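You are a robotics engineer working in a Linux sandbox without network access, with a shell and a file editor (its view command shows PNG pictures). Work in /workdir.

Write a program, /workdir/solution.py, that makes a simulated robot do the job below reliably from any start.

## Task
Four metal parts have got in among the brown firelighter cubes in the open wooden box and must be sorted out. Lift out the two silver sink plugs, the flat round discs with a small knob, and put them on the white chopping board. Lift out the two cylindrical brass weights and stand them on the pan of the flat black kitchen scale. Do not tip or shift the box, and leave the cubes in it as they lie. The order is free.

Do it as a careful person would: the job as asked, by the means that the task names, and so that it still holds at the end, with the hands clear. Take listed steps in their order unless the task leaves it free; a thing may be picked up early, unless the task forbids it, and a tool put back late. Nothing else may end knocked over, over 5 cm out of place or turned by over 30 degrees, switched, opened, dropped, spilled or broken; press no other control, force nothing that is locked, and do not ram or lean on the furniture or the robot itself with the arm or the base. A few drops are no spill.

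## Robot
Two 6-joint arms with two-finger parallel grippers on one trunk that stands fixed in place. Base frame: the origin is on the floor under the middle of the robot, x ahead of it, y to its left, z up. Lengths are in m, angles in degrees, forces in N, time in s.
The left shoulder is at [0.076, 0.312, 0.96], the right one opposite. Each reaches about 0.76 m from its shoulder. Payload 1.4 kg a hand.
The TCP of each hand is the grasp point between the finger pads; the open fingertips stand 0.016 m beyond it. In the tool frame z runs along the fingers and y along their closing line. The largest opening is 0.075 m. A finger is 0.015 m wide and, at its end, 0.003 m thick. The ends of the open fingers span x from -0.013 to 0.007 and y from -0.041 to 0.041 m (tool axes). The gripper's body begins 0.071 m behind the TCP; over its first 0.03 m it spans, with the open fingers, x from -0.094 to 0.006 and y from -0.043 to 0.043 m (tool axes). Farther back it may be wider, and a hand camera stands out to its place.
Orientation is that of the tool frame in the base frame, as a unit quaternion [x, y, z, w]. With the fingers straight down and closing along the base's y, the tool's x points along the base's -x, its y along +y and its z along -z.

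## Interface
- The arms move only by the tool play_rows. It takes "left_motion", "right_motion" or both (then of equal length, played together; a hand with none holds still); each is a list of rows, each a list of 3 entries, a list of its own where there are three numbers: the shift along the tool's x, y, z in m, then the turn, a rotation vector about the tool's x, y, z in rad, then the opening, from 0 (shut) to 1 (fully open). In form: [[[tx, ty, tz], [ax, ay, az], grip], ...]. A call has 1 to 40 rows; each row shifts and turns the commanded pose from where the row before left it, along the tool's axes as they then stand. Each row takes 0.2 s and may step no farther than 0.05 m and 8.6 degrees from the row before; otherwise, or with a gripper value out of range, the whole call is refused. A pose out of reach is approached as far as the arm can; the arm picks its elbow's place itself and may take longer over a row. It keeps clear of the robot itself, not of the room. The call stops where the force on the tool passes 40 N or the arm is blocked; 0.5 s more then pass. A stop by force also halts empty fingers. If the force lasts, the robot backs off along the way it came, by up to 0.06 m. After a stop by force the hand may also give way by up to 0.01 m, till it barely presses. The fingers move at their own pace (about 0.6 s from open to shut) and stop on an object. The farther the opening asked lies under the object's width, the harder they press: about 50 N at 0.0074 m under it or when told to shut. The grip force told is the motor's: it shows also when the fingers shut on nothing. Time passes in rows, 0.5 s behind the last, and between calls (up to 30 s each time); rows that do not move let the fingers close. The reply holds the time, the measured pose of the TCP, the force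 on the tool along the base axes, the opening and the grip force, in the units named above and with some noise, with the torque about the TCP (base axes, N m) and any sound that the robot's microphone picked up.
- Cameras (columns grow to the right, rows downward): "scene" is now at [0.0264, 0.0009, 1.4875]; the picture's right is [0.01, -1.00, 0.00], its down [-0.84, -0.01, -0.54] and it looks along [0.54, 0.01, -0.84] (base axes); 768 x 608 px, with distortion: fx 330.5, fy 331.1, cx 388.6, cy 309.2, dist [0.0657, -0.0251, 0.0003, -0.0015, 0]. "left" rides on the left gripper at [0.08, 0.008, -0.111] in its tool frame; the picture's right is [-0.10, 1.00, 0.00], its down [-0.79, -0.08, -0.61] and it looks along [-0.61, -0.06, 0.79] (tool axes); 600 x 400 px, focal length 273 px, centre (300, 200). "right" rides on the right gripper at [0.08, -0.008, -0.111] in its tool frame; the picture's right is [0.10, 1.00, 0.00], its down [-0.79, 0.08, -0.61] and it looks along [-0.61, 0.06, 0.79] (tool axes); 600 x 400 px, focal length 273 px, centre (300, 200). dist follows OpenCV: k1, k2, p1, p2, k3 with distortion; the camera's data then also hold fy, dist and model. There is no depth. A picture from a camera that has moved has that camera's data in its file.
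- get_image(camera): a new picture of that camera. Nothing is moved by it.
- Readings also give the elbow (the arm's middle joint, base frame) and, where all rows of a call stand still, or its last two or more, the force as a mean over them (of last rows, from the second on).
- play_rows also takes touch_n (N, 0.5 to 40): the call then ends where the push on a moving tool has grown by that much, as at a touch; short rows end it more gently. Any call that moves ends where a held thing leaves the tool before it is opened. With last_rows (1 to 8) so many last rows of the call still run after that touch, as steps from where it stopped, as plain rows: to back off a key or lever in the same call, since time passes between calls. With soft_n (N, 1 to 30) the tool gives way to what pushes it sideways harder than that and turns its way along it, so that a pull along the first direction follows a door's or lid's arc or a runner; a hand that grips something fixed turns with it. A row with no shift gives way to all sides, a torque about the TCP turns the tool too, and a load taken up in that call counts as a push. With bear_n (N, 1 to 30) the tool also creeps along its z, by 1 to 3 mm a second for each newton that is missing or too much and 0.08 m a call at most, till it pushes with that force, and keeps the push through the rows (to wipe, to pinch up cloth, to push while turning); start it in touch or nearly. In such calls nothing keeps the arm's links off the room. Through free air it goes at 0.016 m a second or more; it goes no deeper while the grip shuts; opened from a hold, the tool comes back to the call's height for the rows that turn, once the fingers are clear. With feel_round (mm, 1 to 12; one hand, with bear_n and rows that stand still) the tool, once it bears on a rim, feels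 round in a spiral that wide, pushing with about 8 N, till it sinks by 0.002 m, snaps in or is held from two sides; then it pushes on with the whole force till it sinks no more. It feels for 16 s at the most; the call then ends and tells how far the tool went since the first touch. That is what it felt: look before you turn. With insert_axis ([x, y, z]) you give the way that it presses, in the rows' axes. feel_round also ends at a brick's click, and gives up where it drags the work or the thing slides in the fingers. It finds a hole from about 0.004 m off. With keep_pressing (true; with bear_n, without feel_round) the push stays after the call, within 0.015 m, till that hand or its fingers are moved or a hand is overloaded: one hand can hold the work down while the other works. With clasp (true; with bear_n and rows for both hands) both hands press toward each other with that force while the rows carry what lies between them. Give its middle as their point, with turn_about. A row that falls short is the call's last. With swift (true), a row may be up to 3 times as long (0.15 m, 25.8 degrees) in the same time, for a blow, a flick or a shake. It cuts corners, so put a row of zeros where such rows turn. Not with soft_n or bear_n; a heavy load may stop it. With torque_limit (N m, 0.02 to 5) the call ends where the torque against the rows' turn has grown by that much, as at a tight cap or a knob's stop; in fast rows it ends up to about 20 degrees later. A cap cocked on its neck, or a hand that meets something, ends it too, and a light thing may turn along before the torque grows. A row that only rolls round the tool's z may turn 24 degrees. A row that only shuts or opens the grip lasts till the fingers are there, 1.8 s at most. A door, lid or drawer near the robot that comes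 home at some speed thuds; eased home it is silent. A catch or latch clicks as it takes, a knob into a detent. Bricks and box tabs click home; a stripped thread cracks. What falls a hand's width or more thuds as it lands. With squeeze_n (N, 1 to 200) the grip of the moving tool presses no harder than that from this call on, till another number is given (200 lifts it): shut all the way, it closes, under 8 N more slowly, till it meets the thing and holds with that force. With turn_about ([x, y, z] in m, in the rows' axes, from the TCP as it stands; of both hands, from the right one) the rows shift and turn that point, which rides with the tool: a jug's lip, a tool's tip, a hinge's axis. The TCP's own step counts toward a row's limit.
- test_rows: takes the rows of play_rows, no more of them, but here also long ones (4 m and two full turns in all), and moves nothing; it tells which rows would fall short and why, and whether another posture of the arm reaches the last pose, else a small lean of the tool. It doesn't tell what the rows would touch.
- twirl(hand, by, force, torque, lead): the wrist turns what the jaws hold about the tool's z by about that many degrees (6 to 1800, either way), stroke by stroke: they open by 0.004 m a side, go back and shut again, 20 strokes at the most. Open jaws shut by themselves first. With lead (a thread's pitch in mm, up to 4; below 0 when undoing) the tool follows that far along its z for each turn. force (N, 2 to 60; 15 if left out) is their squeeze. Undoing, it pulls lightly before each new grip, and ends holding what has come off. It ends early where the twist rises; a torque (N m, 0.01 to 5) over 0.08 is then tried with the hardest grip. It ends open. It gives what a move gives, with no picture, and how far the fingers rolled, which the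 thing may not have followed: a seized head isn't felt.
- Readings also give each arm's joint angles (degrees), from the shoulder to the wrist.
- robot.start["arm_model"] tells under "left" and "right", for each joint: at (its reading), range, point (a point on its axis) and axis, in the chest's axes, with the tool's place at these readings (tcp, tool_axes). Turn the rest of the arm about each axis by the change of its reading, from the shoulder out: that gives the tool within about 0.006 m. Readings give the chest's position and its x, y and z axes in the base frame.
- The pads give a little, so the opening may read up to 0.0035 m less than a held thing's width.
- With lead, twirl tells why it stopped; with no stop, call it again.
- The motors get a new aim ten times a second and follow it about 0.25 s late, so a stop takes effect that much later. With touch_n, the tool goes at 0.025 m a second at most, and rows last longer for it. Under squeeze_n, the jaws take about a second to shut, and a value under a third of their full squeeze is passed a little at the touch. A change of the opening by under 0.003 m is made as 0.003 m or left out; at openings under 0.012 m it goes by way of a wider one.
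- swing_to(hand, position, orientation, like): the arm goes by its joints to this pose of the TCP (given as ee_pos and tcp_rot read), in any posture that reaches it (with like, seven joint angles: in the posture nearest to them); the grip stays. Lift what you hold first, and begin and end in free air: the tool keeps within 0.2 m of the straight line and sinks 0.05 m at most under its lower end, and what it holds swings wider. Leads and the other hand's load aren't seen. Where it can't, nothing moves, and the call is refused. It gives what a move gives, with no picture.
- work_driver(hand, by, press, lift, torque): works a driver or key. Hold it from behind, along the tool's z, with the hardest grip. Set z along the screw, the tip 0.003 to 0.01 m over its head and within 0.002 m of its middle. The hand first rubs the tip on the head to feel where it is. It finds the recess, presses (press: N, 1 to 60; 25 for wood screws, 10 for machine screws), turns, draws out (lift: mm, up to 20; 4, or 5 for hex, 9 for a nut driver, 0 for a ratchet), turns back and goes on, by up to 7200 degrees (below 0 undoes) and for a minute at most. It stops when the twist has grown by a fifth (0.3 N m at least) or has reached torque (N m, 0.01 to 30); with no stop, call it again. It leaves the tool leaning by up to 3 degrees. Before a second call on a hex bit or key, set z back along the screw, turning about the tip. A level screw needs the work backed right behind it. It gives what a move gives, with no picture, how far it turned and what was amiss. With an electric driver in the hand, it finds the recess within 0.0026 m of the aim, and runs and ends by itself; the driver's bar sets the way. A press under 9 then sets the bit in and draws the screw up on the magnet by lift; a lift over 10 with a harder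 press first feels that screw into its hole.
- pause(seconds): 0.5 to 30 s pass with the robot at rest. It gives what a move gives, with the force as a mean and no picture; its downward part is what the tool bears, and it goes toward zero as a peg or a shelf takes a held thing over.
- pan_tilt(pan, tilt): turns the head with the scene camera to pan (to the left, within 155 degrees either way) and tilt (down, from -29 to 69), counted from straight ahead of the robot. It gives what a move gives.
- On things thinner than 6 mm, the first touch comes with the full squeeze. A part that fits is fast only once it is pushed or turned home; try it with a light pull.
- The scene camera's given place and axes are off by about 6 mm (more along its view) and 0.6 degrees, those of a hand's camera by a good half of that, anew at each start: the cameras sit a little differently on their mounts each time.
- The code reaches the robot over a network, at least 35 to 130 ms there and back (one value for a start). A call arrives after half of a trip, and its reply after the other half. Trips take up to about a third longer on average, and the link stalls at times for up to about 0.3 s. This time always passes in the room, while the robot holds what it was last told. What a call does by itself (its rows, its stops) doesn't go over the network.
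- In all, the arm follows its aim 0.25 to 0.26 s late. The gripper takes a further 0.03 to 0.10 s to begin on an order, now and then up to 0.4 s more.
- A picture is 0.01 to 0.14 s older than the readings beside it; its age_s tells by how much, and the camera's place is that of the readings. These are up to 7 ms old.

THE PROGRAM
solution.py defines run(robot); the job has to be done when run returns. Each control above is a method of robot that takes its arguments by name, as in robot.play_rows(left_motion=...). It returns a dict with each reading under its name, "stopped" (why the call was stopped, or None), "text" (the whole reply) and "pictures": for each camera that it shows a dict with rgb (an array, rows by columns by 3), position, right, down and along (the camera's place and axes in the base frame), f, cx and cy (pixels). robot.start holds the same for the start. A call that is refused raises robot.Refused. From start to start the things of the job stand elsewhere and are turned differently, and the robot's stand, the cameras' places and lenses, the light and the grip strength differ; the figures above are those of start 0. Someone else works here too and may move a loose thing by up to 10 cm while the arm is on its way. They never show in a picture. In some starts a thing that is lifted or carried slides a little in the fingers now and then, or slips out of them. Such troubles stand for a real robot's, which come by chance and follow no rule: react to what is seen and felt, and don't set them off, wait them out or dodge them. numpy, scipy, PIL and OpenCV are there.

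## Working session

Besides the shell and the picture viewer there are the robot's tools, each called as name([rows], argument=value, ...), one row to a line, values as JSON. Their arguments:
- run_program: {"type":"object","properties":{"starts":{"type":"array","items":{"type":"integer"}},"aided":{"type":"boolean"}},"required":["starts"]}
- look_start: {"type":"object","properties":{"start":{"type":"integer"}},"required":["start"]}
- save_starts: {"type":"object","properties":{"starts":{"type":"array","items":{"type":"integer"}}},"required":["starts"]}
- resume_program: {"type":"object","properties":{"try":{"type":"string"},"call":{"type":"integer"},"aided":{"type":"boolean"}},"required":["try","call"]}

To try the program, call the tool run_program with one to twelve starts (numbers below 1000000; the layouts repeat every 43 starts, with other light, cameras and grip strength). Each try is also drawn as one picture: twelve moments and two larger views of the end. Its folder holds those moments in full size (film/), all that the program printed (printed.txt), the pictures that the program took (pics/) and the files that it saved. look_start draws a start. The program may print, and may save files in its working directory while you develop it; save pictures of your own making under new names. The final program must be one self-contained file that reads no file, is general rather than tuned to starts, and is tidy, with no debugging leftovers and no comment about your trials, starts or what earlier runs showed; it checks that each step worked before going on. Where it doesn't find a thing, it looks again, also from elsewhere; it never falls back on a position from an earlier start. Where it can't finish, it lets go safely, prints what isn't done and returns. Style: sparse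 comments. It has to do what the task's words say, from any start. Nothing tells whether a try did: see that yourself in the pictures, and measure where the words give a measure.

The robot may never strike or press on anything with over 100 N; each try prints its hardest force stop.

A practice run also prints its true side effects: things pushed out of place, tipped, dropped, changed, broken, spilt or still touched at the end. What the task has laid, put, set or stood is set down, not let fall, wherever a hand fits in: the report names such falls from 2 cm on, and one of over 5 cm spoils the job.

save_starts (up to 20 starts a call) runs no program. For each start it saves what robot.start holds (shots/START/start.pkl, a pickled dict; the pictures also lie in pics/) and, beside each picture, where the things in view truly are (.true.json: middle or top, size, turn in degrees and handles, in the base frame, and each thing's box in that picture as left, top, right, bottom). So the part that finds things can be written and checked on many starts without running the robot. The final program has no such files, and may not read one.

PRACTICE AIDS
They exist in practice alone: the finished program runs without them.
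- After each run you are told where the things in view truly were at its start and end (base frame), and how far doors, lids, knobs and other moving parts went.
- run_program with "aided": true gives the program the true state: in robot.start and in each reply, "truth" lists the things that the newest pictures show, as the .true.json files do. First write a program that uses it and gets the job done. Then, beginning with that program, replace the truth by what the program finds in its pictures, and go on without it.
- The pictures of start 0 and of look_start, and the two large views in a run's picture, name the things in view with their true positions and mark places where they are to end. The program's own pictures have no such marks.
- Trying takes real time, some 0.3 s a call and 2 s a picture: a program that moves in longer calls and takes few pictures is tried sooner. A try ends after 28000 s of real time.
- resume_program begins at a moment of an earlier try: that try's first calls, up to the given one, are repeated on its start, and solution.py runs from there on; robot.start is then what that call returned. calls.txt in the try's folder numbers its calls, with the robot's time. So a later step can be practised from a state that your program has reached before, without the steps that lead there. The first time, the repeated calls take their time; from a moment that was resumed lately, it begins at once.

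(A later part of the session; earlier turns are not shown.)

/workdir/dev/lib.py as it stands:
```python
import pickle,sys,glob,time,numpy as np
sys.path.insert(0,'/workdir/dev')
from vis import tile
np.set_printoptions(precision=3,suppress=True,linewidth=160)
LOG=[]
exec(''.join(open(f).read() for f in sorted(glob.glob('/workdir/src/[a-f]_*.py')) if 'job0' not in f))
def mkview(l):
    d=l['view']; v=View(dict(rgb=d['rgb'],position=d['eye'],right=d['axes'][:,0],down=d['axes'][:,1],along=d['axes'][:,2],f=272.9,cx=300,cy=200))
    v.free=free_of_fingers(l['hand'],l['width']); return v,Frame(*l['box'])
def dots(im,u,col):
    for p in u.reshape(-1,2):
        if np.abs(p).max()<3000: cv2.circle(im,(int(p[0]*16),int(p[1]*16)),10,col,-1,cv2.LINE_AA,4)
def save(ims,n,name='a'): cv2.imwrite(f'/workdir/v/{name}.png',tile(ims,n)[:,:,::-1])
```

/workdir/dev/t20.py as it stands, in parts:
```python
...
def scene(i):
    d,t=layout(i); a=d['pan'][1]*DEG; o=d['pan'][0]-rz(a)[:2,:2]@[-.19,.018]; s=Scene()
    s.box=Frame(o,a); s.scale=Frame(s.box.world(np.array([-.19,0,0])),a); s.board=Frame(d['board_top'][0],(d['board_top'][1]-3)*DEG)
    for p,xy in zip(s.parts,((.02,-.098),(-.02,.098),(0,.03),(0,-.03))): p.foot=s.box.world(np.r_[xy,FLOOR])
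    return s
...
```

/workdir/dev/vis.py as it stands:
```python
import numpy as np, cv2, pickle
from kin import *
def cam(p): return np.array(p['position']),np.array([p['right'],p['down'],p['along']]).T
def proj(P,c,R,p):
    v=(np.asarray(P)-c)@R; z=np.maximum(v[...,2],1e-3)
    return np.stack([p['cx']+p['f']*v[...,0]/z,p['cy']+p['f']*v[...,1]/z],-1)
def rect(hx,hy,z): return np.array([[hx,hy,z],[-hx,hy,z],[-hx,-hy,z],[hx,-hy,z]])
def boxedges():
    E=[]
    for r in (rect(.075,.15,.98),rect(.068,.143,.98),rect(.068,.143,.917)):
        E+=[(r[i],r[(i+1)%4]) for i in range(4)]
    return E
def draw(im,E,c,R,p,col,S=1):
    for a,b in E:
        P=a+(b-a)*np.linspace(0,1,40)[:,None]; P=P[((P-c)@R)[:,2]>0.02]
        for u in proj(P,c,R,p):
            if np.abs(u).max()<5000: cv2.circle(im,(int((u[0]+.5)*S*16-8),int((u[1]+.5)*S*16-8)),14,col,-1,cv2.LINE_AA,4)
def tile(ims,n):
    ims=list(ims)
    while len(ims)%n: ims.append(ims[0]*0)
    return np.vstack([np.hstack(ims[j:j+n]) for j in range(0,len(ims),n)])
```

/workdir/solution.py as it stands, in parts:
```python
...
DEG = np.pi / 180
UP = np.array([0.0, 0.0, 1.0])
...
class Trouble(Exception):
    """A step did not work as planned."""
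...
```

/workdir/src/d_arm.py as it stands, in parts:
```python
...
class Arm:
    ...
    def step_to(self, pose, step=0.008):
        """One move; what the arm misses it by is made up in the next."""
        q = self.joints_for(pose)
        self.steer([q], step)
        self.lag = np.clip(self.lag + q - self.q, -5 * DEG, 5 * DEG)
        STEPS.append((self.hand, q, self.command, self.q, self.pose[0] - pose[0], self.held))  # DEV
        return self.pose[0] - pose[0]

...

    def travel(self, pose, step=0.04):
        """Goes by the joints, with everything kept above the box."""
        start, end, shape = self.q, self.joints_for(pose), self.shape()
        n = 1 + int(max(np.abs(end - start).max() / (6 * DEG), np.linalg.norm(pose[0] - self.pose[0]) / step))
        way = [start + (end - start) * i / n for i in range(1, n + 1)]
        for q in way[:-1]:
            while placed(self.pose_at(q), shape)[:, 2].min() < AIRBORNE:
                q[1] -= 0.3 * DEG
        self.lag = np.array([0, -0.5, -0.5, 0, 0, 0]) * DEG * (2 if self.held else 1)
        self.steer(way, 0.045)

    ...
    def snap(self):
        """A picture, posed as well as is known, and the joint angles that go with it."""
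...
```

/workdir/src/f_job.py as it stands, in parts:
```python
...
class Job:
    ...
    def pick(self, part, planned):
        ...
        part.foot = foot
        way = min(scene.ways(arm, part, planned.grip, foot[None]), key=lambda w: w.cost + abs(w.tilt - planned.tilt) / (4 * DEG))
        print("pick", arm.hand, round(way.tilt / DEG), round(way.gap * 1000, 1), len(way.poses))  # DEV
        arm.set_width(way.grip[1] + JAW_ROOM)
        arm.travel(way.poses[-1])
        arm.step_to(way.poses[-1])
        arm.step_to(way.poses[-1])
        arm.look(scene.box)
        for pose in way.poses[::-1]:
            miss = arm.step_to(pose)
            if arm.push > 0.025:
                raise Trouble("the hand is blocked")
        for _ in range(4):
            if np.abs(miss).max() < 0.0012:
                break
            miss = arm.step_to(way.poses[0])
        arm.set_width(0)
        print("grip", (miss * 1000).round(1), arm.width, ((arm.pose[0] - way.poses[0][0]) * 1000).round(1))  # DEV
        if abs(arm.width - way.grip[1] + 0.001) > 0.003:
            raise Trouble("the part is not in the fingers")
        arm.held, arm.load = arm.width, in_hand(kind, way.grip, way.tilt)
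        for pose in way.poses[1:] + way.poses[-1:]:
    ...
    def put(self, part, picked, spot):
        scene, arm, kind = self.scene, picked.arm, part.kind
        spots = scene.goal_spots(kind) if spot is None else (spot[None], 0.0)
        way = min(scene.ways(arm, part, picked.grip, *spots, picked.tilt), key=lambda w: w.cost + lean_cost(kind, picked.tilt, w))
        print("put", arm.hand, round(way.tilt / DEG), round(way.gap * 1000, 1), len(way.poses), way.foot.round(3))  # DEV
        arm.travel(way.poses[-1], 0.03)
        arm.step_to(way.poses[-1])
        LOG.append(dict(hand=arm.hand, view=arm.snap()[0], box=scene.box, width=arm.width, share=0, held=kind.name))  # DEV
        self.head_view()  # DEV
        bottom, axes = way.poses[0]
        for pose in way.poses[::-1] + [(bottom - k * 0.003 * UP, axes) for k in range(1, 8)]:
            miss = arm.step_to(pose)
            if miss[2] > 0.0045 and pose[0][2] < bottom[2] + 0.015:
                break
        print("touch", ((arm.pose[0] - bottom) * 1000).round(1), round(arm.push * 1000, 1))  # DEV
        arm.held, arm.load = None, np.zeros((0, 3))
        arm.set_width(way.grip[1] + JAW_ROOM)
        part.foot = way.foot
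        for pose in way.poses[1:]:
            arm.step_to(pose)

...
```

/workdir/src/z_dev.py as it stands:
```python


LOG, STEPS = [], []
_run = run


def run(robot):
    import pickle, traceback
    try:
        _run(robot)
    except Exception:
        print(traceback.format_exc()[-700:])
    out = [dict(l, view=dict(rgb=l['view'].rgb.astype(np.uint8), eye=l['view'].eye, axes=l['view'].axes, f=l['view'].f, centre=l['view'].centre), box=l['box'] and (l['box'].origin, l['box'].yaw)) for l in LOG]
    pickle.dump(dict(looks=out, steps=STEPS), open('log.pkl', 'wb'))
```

run_program(starts=[31])

```text
start 31: the program ran to its end; ended at 261 s after 215 calls; force stops 0; side effects: none; picture: runs/017_start31/film.png
truly, at the start (base frame, m): plug middle [0.47, 0.238, 0.93], turned 90.0 degrees; chopping board top [0.613, -0.169, 0.919], turned 94.0 degrees; plug middle [0.51, 0.042, 0.93], turned 90.0 degrees; two hundred gram weight middle [0.49, 0.11, 0.94], turned 90.0 degrees; kitchen scale pan top [0.68, 0.122, 0.928], turned 180.0 degrees; hundred gram weight middle [0.49, 0.17, 0.935], turned 90.0 degrees; firelighter cube middle [0.535, 0.24, 0.926], turned 90.0 degrees; firelighter cube middle [0.445, 0.11, 0.926], turned 90.0 degrees; kindling box middle [0.49, 0.14, 0.945], turned -180.0 degrees; firelighter cube middle [0.535, 0.17, 0.926], turned 90.0 degrees; kitchen scale tare button middle [0.625, 0.226, 0.929], slid to -0.0 (shut 0.0, open 0.002); kitchen scale middle [0.68, 0.14, 0.919], turned 180.0 degrees
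truly, at the end (base frame, m): plug middle [0.47, 0.238, 0.93], turned 90.0 degrees; chopping board top [0.613, -0.169, 0.919], turned 94.0 degrees; plug middle [0.51, 0.042, 0.93], turned 90.0 degrees; two hundred gram weight middle [0.49, 0.11, 0.94], turned 90.0 degrees; kitchen scale pan top [0.68, 0.122, 0.928], turned 180.0 degrees; hundred gram weight middle [0.49, 0.17, 0.935], turned 90.0 degrees; firelighter cube middle [0.535, 0.24, 0.926], turned 90.0 degrees; kitchen scale tare button middle [0.625, 0.226, 0.929], slid to -0.0 (shut 0.0, open 0.002); firelighter cube middle [0.535, 0.17, 0.926], turned 90.0 degrees; kindling box middle [0.49, 0.14, 0.945], turned -180.0 degrees; firelighter cube middle [0.445, 0.11, 0.926], turned 90.0 degrees; kitchen scale middle [0.68, 0.14, 0.919], turned 180.0 degrees
truly, parts that move: kitchen scale tare button slides from 0 (shut) to 2 (open) mm: -0 at the start, -0 to -0 on the way, -0 at the end
12/8 top 1.8 2.4 2.4
  down -5.6/-5.6/-5.6 -4.3/-4.4/-4.4 -4.8/-4.9/-4.9 -3.9/-4.1/-4.1 -3.8/-3.8/-3.8 -3.7/-4.0/-4.0
  up   -5.8/-5.8/-5.7 0.6/0.6/0.7 2.3/2.4/2.4 2.0/2.1/2.1 2.1/2.2/2.2 2.4/2.5/2.5
12/2 top 2.5 2.6 2.6
  down -4.7/-4.7/-4.7 -4.0/-4.0/-4.1 -3.8/-4.0/-4.0 -3.7/-3.7/-3.7 -3.3/-3.4/-3.4 -3.1/-3.1/-3.1
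  up   -4.2/-3.5/-3.4 -1.3/-0.2/-0.1 0.8/0.9/0.9 1.4/1.5/1.5 1.1/1.2/1.2 1.3/1.4/1.4
12/8 nowait top 1.5 1.5 1.5
  down -6.4 -3.8 -4.2 -4.7 -4.2 -4.4
  up   -4.5 1.0 1.3 0.8 0.5 0.7
3/8 top 1.0 1.1 1.1
  down 4.3/4.2 0.5/-0.4 -1.1/-1.2 -3.7/-3.7 -4.1/-4.1 -3.2/-3.2 -3.4/-3.4 -3.9/-3.9 -3.8/-3.8 -2.9/-3.5 -2.9/-2.9 -3.0/-3.0
  up   -5.8/-5.5 -3.0/-2.9 -1.2/-1.2 -1.7/-1.5 1.5/1.6 1.6/1.7 1.8/2.0 1.8/1.9 2.4/2.2 1.3/1.4 2.0/2.1 0.7/1.3
6/8 top 1.3 1.3 1.4
  down -2.4/-2.5 -4.5/-4.7 -4.0/-4.0 -4.0/-4.2 -5.0/-5.1 -4.3/-4.4 -4.0/-4.2 -4.4/-4.4
  up   -4.9/-4.7 -0.4/-0.2 2.9/3.0 1.6/1.7 2.4/2.5 2.2/2.3 1.2/1.2 2.4/2.5
12/1 top 2.5 2.6 2.6
  down -3.7/-3.8 -3.4/-3.4 -2.7/-2.7 -2.9/-2.9
  up   -1.8/-1.8 1.1/1.1 0.6/0.6 1.2/1.3
60/4 top 1.3 1.3 1.4
  down -4.1/-4.2/-4.2 -4.0/-4.1/-4.1
  up   0.2/0.4/0.5 2.0/2.1/2.1
```

```bash
cd /workdir; cat > dev/t24.py <<'EOF'
from lib import *
L=pickle.load(open(f'/workdir/runs/{sys.argv[1]}/log.pkl','rb'))['looks']
ims=[cv2.resize(l['view']['rgb'][200:440,200:600],None,fx=1.25,fy=1.25,interpolation=cv2.INTER_CUBIC) for l in L if l['hand']=='scene']
save(ims,3,'a')
ims=[l['view']['rgb'] for l in L if l.get('held')]
save(ims,3,'b')
EOF
python dev/t24.py 015_start31
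```

```text
(no output)
```

View /workdir/v/a.png

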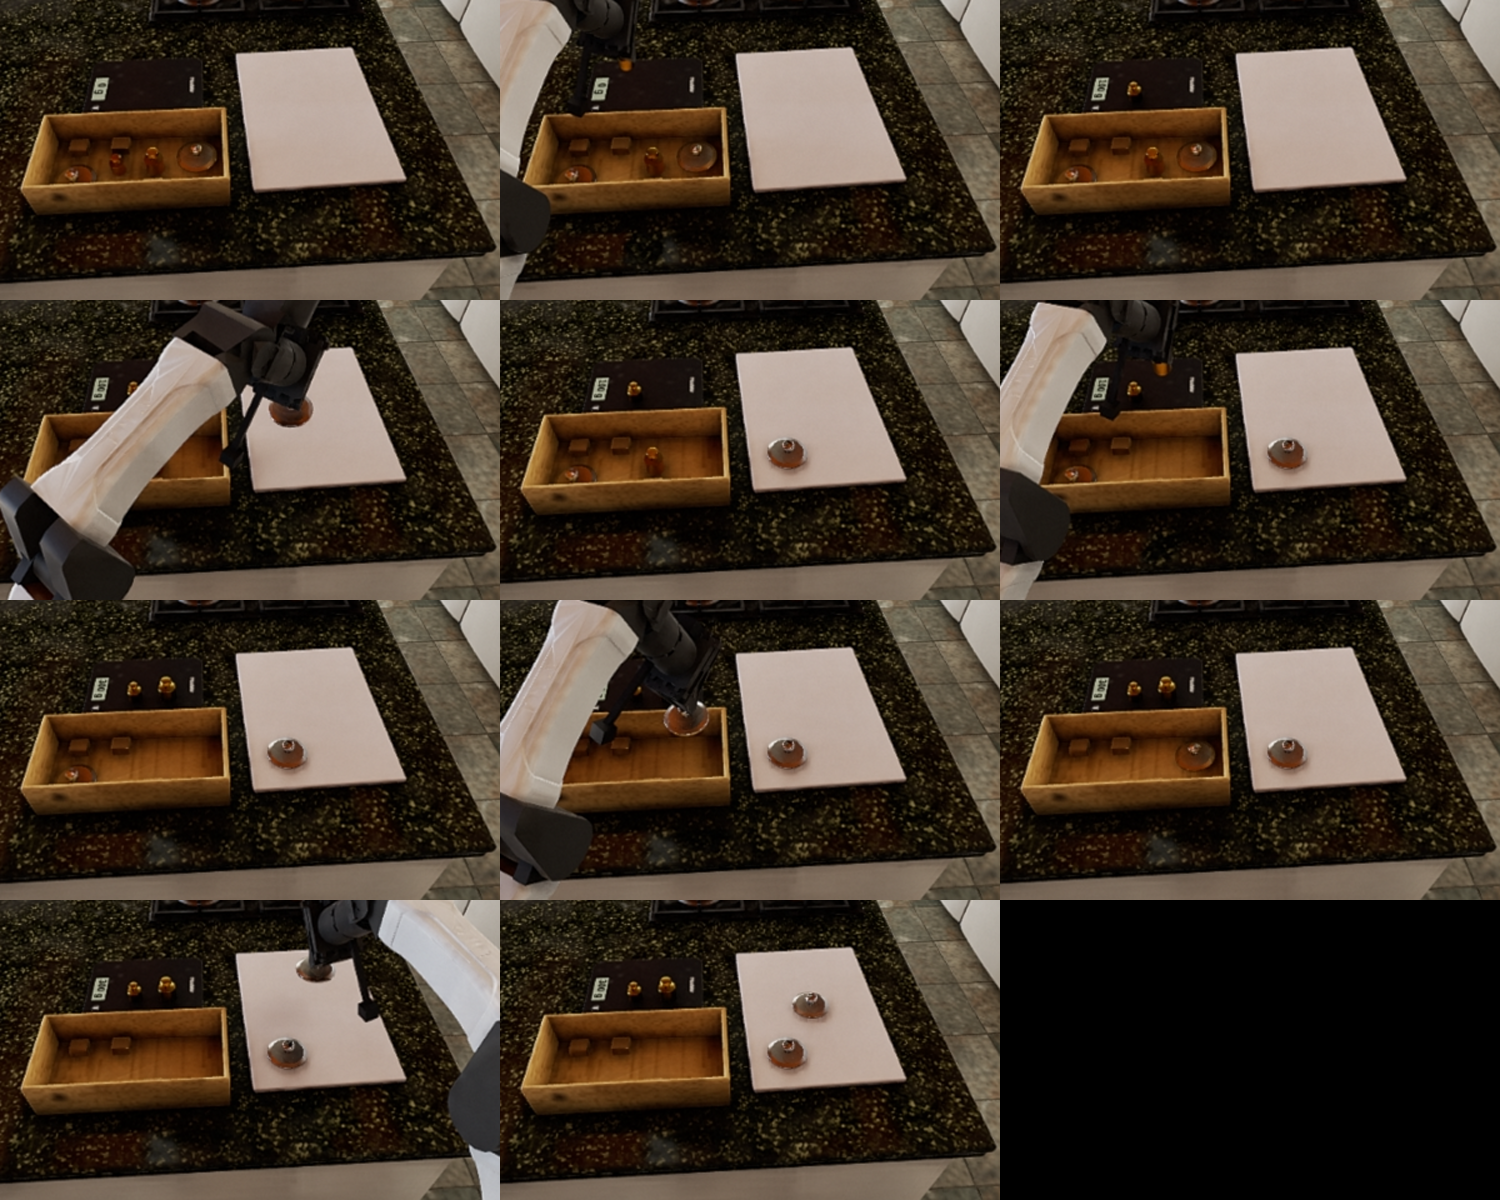

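View /workdir/v/b.png

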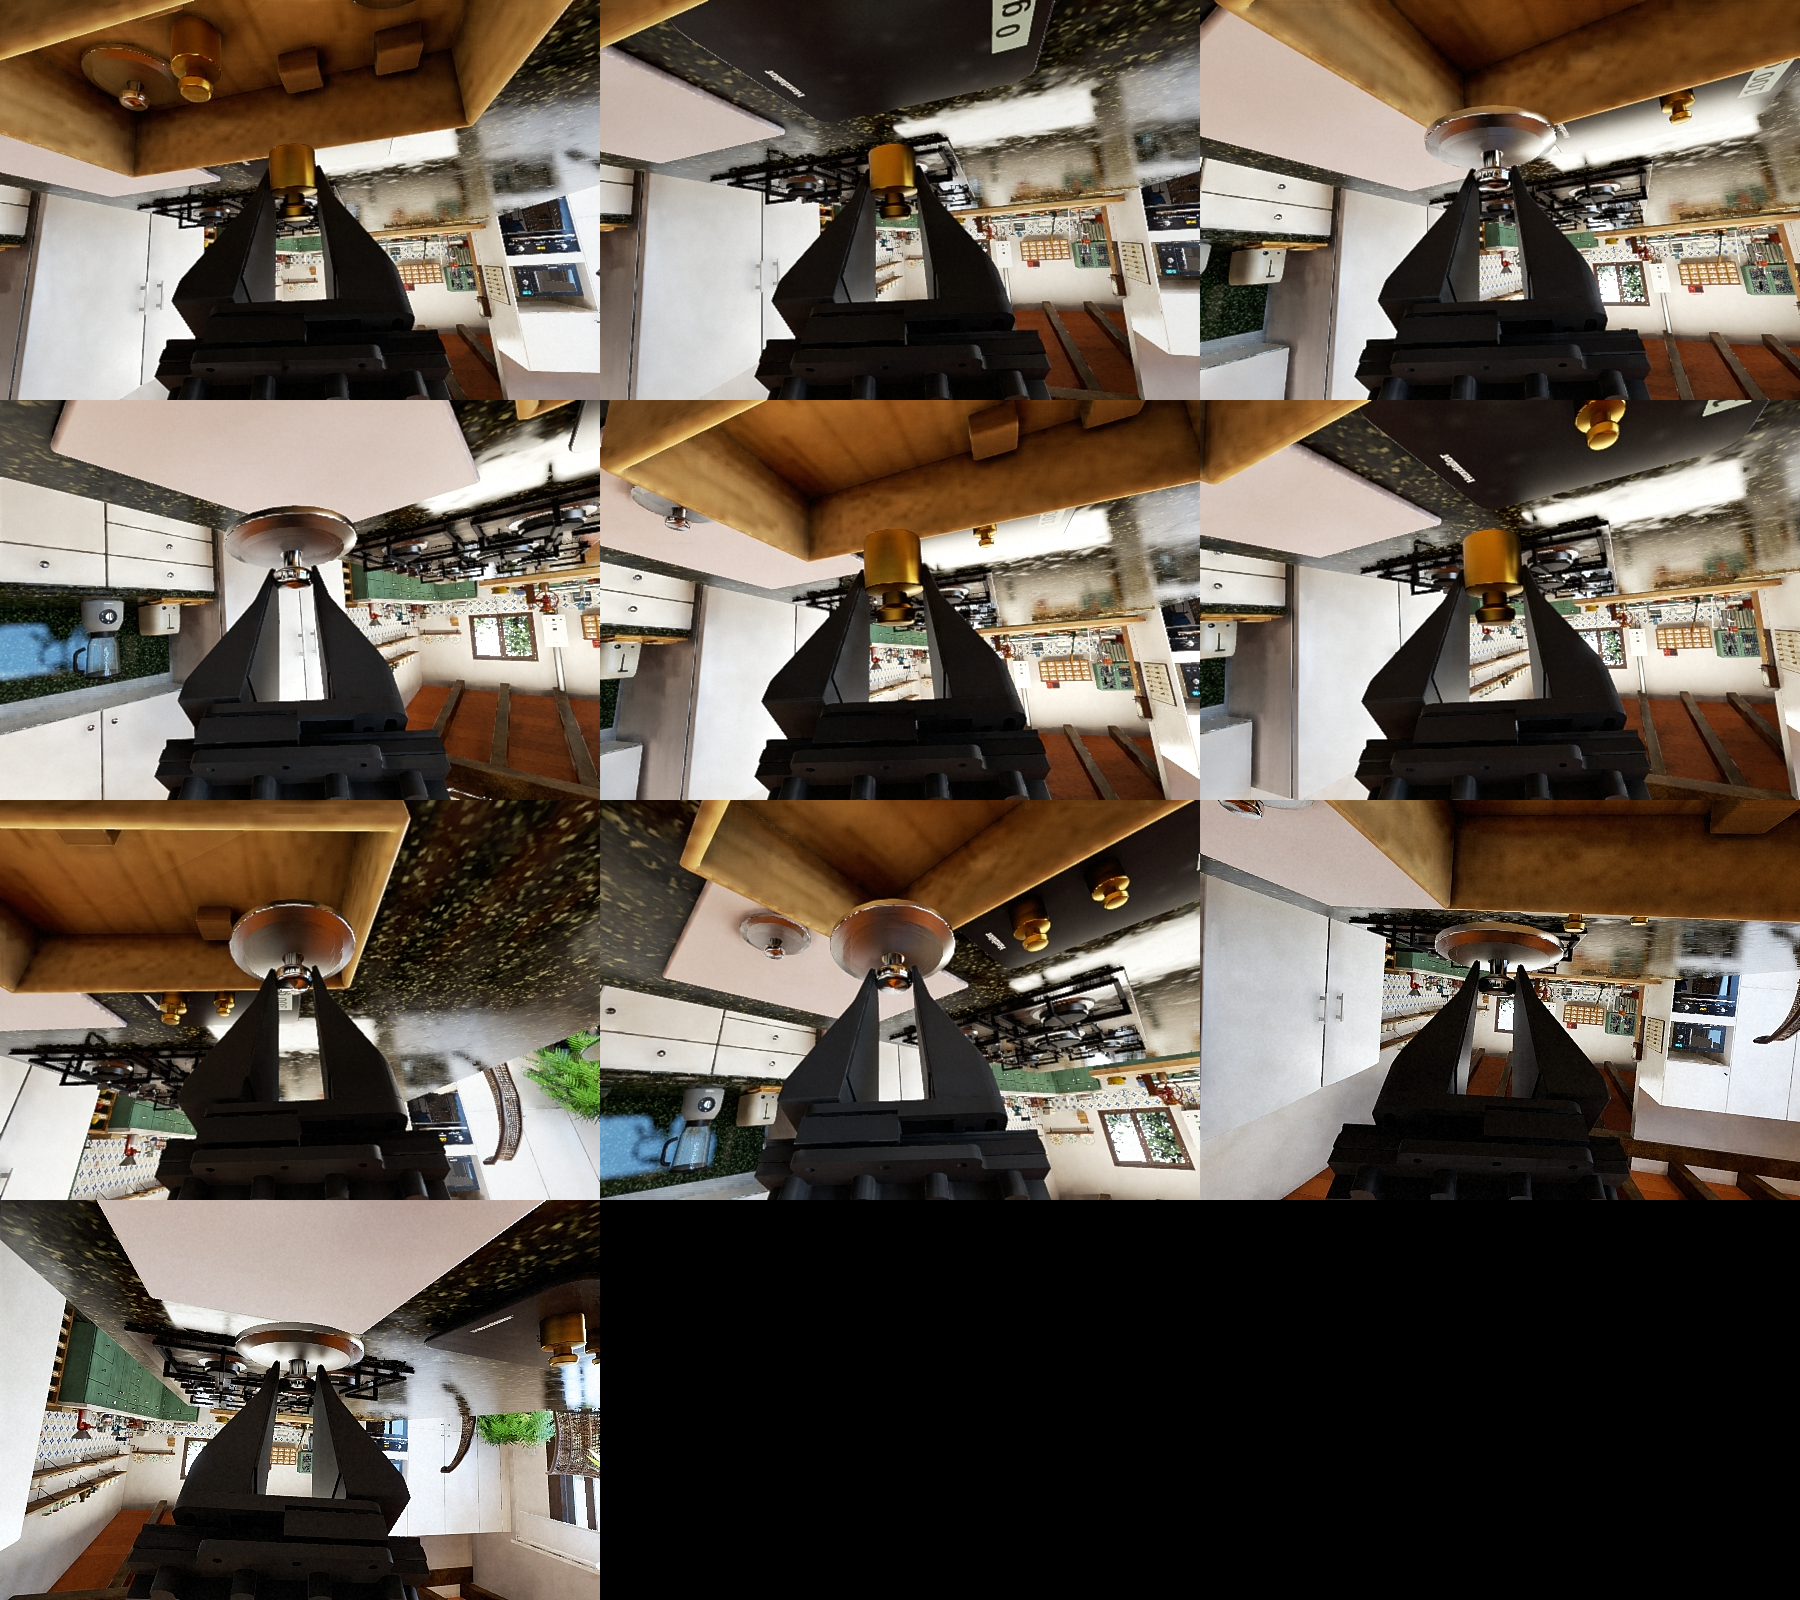

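```bash
cd /workdir; python - <<'EOF'
import re
p='src/d_arm.py'; s=open(p).read()
s=s.replace('''        """One move; what the arm misses it by is made up in the next."""''','''        """One move; part of what the arm misses it by is made up in the next."""''')
s=s.replace("self.lag = np.clip(self.lag + q - self.q, -5 * DEG, 5 * DEG)","self.lag = np.clip(self.lag + 0.6 * (q - self.q), -6 * DEG, 6 * DEG)")
s=s.replace('''    def travel(self, pose''','''    def lower(self, poses):
        """Follows the poses down and goes on till what is held rests on something."""
        bottom, axes = poses[-1]
        trail = []
        for pose in poses + [(bottom - k * 0.003 * UP, axes) for k in range(1, 12)]:
            self.step_to(pose)
            height, push = self.pose[0][2], self.push
            if push > 0.004 and any(push - p > max(0.012, 3 * (z - height)) for z, p in trail):
                return
            if height < bottom[2] + 0.03:
                trail.append((height, push))
            elif push > 0.03:
                break
        raise Trouble("the part did not come to rest where it should")

    def travel(self, pose''')
open(p,'w').write(s)
p='src/f_job.py'; s=open(p).read()
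a=s.index("        bottom, axes = way.poses[0]\n"); b=s.index('        print("touch"')
s=s[:a]+"        bottom = way.poses[0][0]\n        arm.lower(way.poses[::-1])\n"+s[b:]
s=s.replace('''        part.foot = way.foot
        for pose''','''        part.foot, arm.lag = way.foot, np.zeros(6)
        for pose''')
s=s.replace('''        for pose in way.poses[::-1]:
            miss = arm.step_to(pose)
''','''        for k, pose in enumerate(way.poses[::-1]):
            miss = arm.step_to(pose)
            if len(way.poses) - 1 - k in (6, 4):  # DEV
                v = arm.snap()[0]  # DEV
                LOG.append(dict(hand=arm.hand, view=v, box=scene.box, width=arm.width, share=0, near=(kind.name, foot, len(way.poses) - 1 - k)))  # DEV
''')
s=s.replace('''        for _ in range(4):
            if np.abs(miss)''','''        for _ in range(6):
            if np.abs(miss)''')
open(p,'w').write(s)
p='src/z_dev.py'; s=open(p).read()
s=s.replace("print(traceback.format_exc()[-700:])","print(traceback.format_exc()[-350:])")
s=s.replace("LOG, STEPS = [], []","""LOG, STEPS, TEXT = [], [], []
_print = print


def print(*a):
    TEXT.append(' '.join(map(str, a)))
    if a[0] not in ('look', 'found', 'inspect', 'grip', 'pick', 'put', 'touch', 'mount', 'box', 'board', 'scale', 'dev'):
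        _print(*a)

""")
s+="    open('log.txt', 'w').write('\\n'.join(TEXT) + '\\n')\n"
open(p,'w').write(s)
EOF
cat > src/mk.sh <<'EOF'
#!/bin/bash
cd /workdir/src
if [ "$1" = final ]; then cat [a-f]_*.py | grep -v '# DEV$' > ../solution.py
else cat [a-f]_*.py z_dev.py > ../solution.py; fi
cd ..; python -c "import solution"
EOF
cat src/z_dev.py; src/mk.sh
```

```text
LOG, STEPS, TEXT = [], [], []
_print = print


def print(*a):
    TEXT.append(' '.join(map(str, a)))
    if a[0] not in ('look', 'found', 'inspect', 'grip', 'pick', 'put', 'touch', 'mount', 'box', 'board', 'scale', 'dev'):
        _print(*a)


_run = run


def run(robot):
    import pickle, traceback
    try:
        _run(robot)
    except Exception:
        print(traceback.format_exc()[-350:])
    out = [dict(l, view=dict(rgb=l['view'].rgb.astype(np.uint8), eye=l['view'].eye, axes=l['view'].axes, f=l['view'].f, centre=l['view'].centre), box=l['box'] and (l['box'].origin, l['box'].yaw)) for l in LOG]
    pickle.dump(dict(looks=out, steps=STEPS), open('log.pkl', 'wb'))
    open('log.txt', 'w').write('\n'.join(TEXT) + '\n')
```

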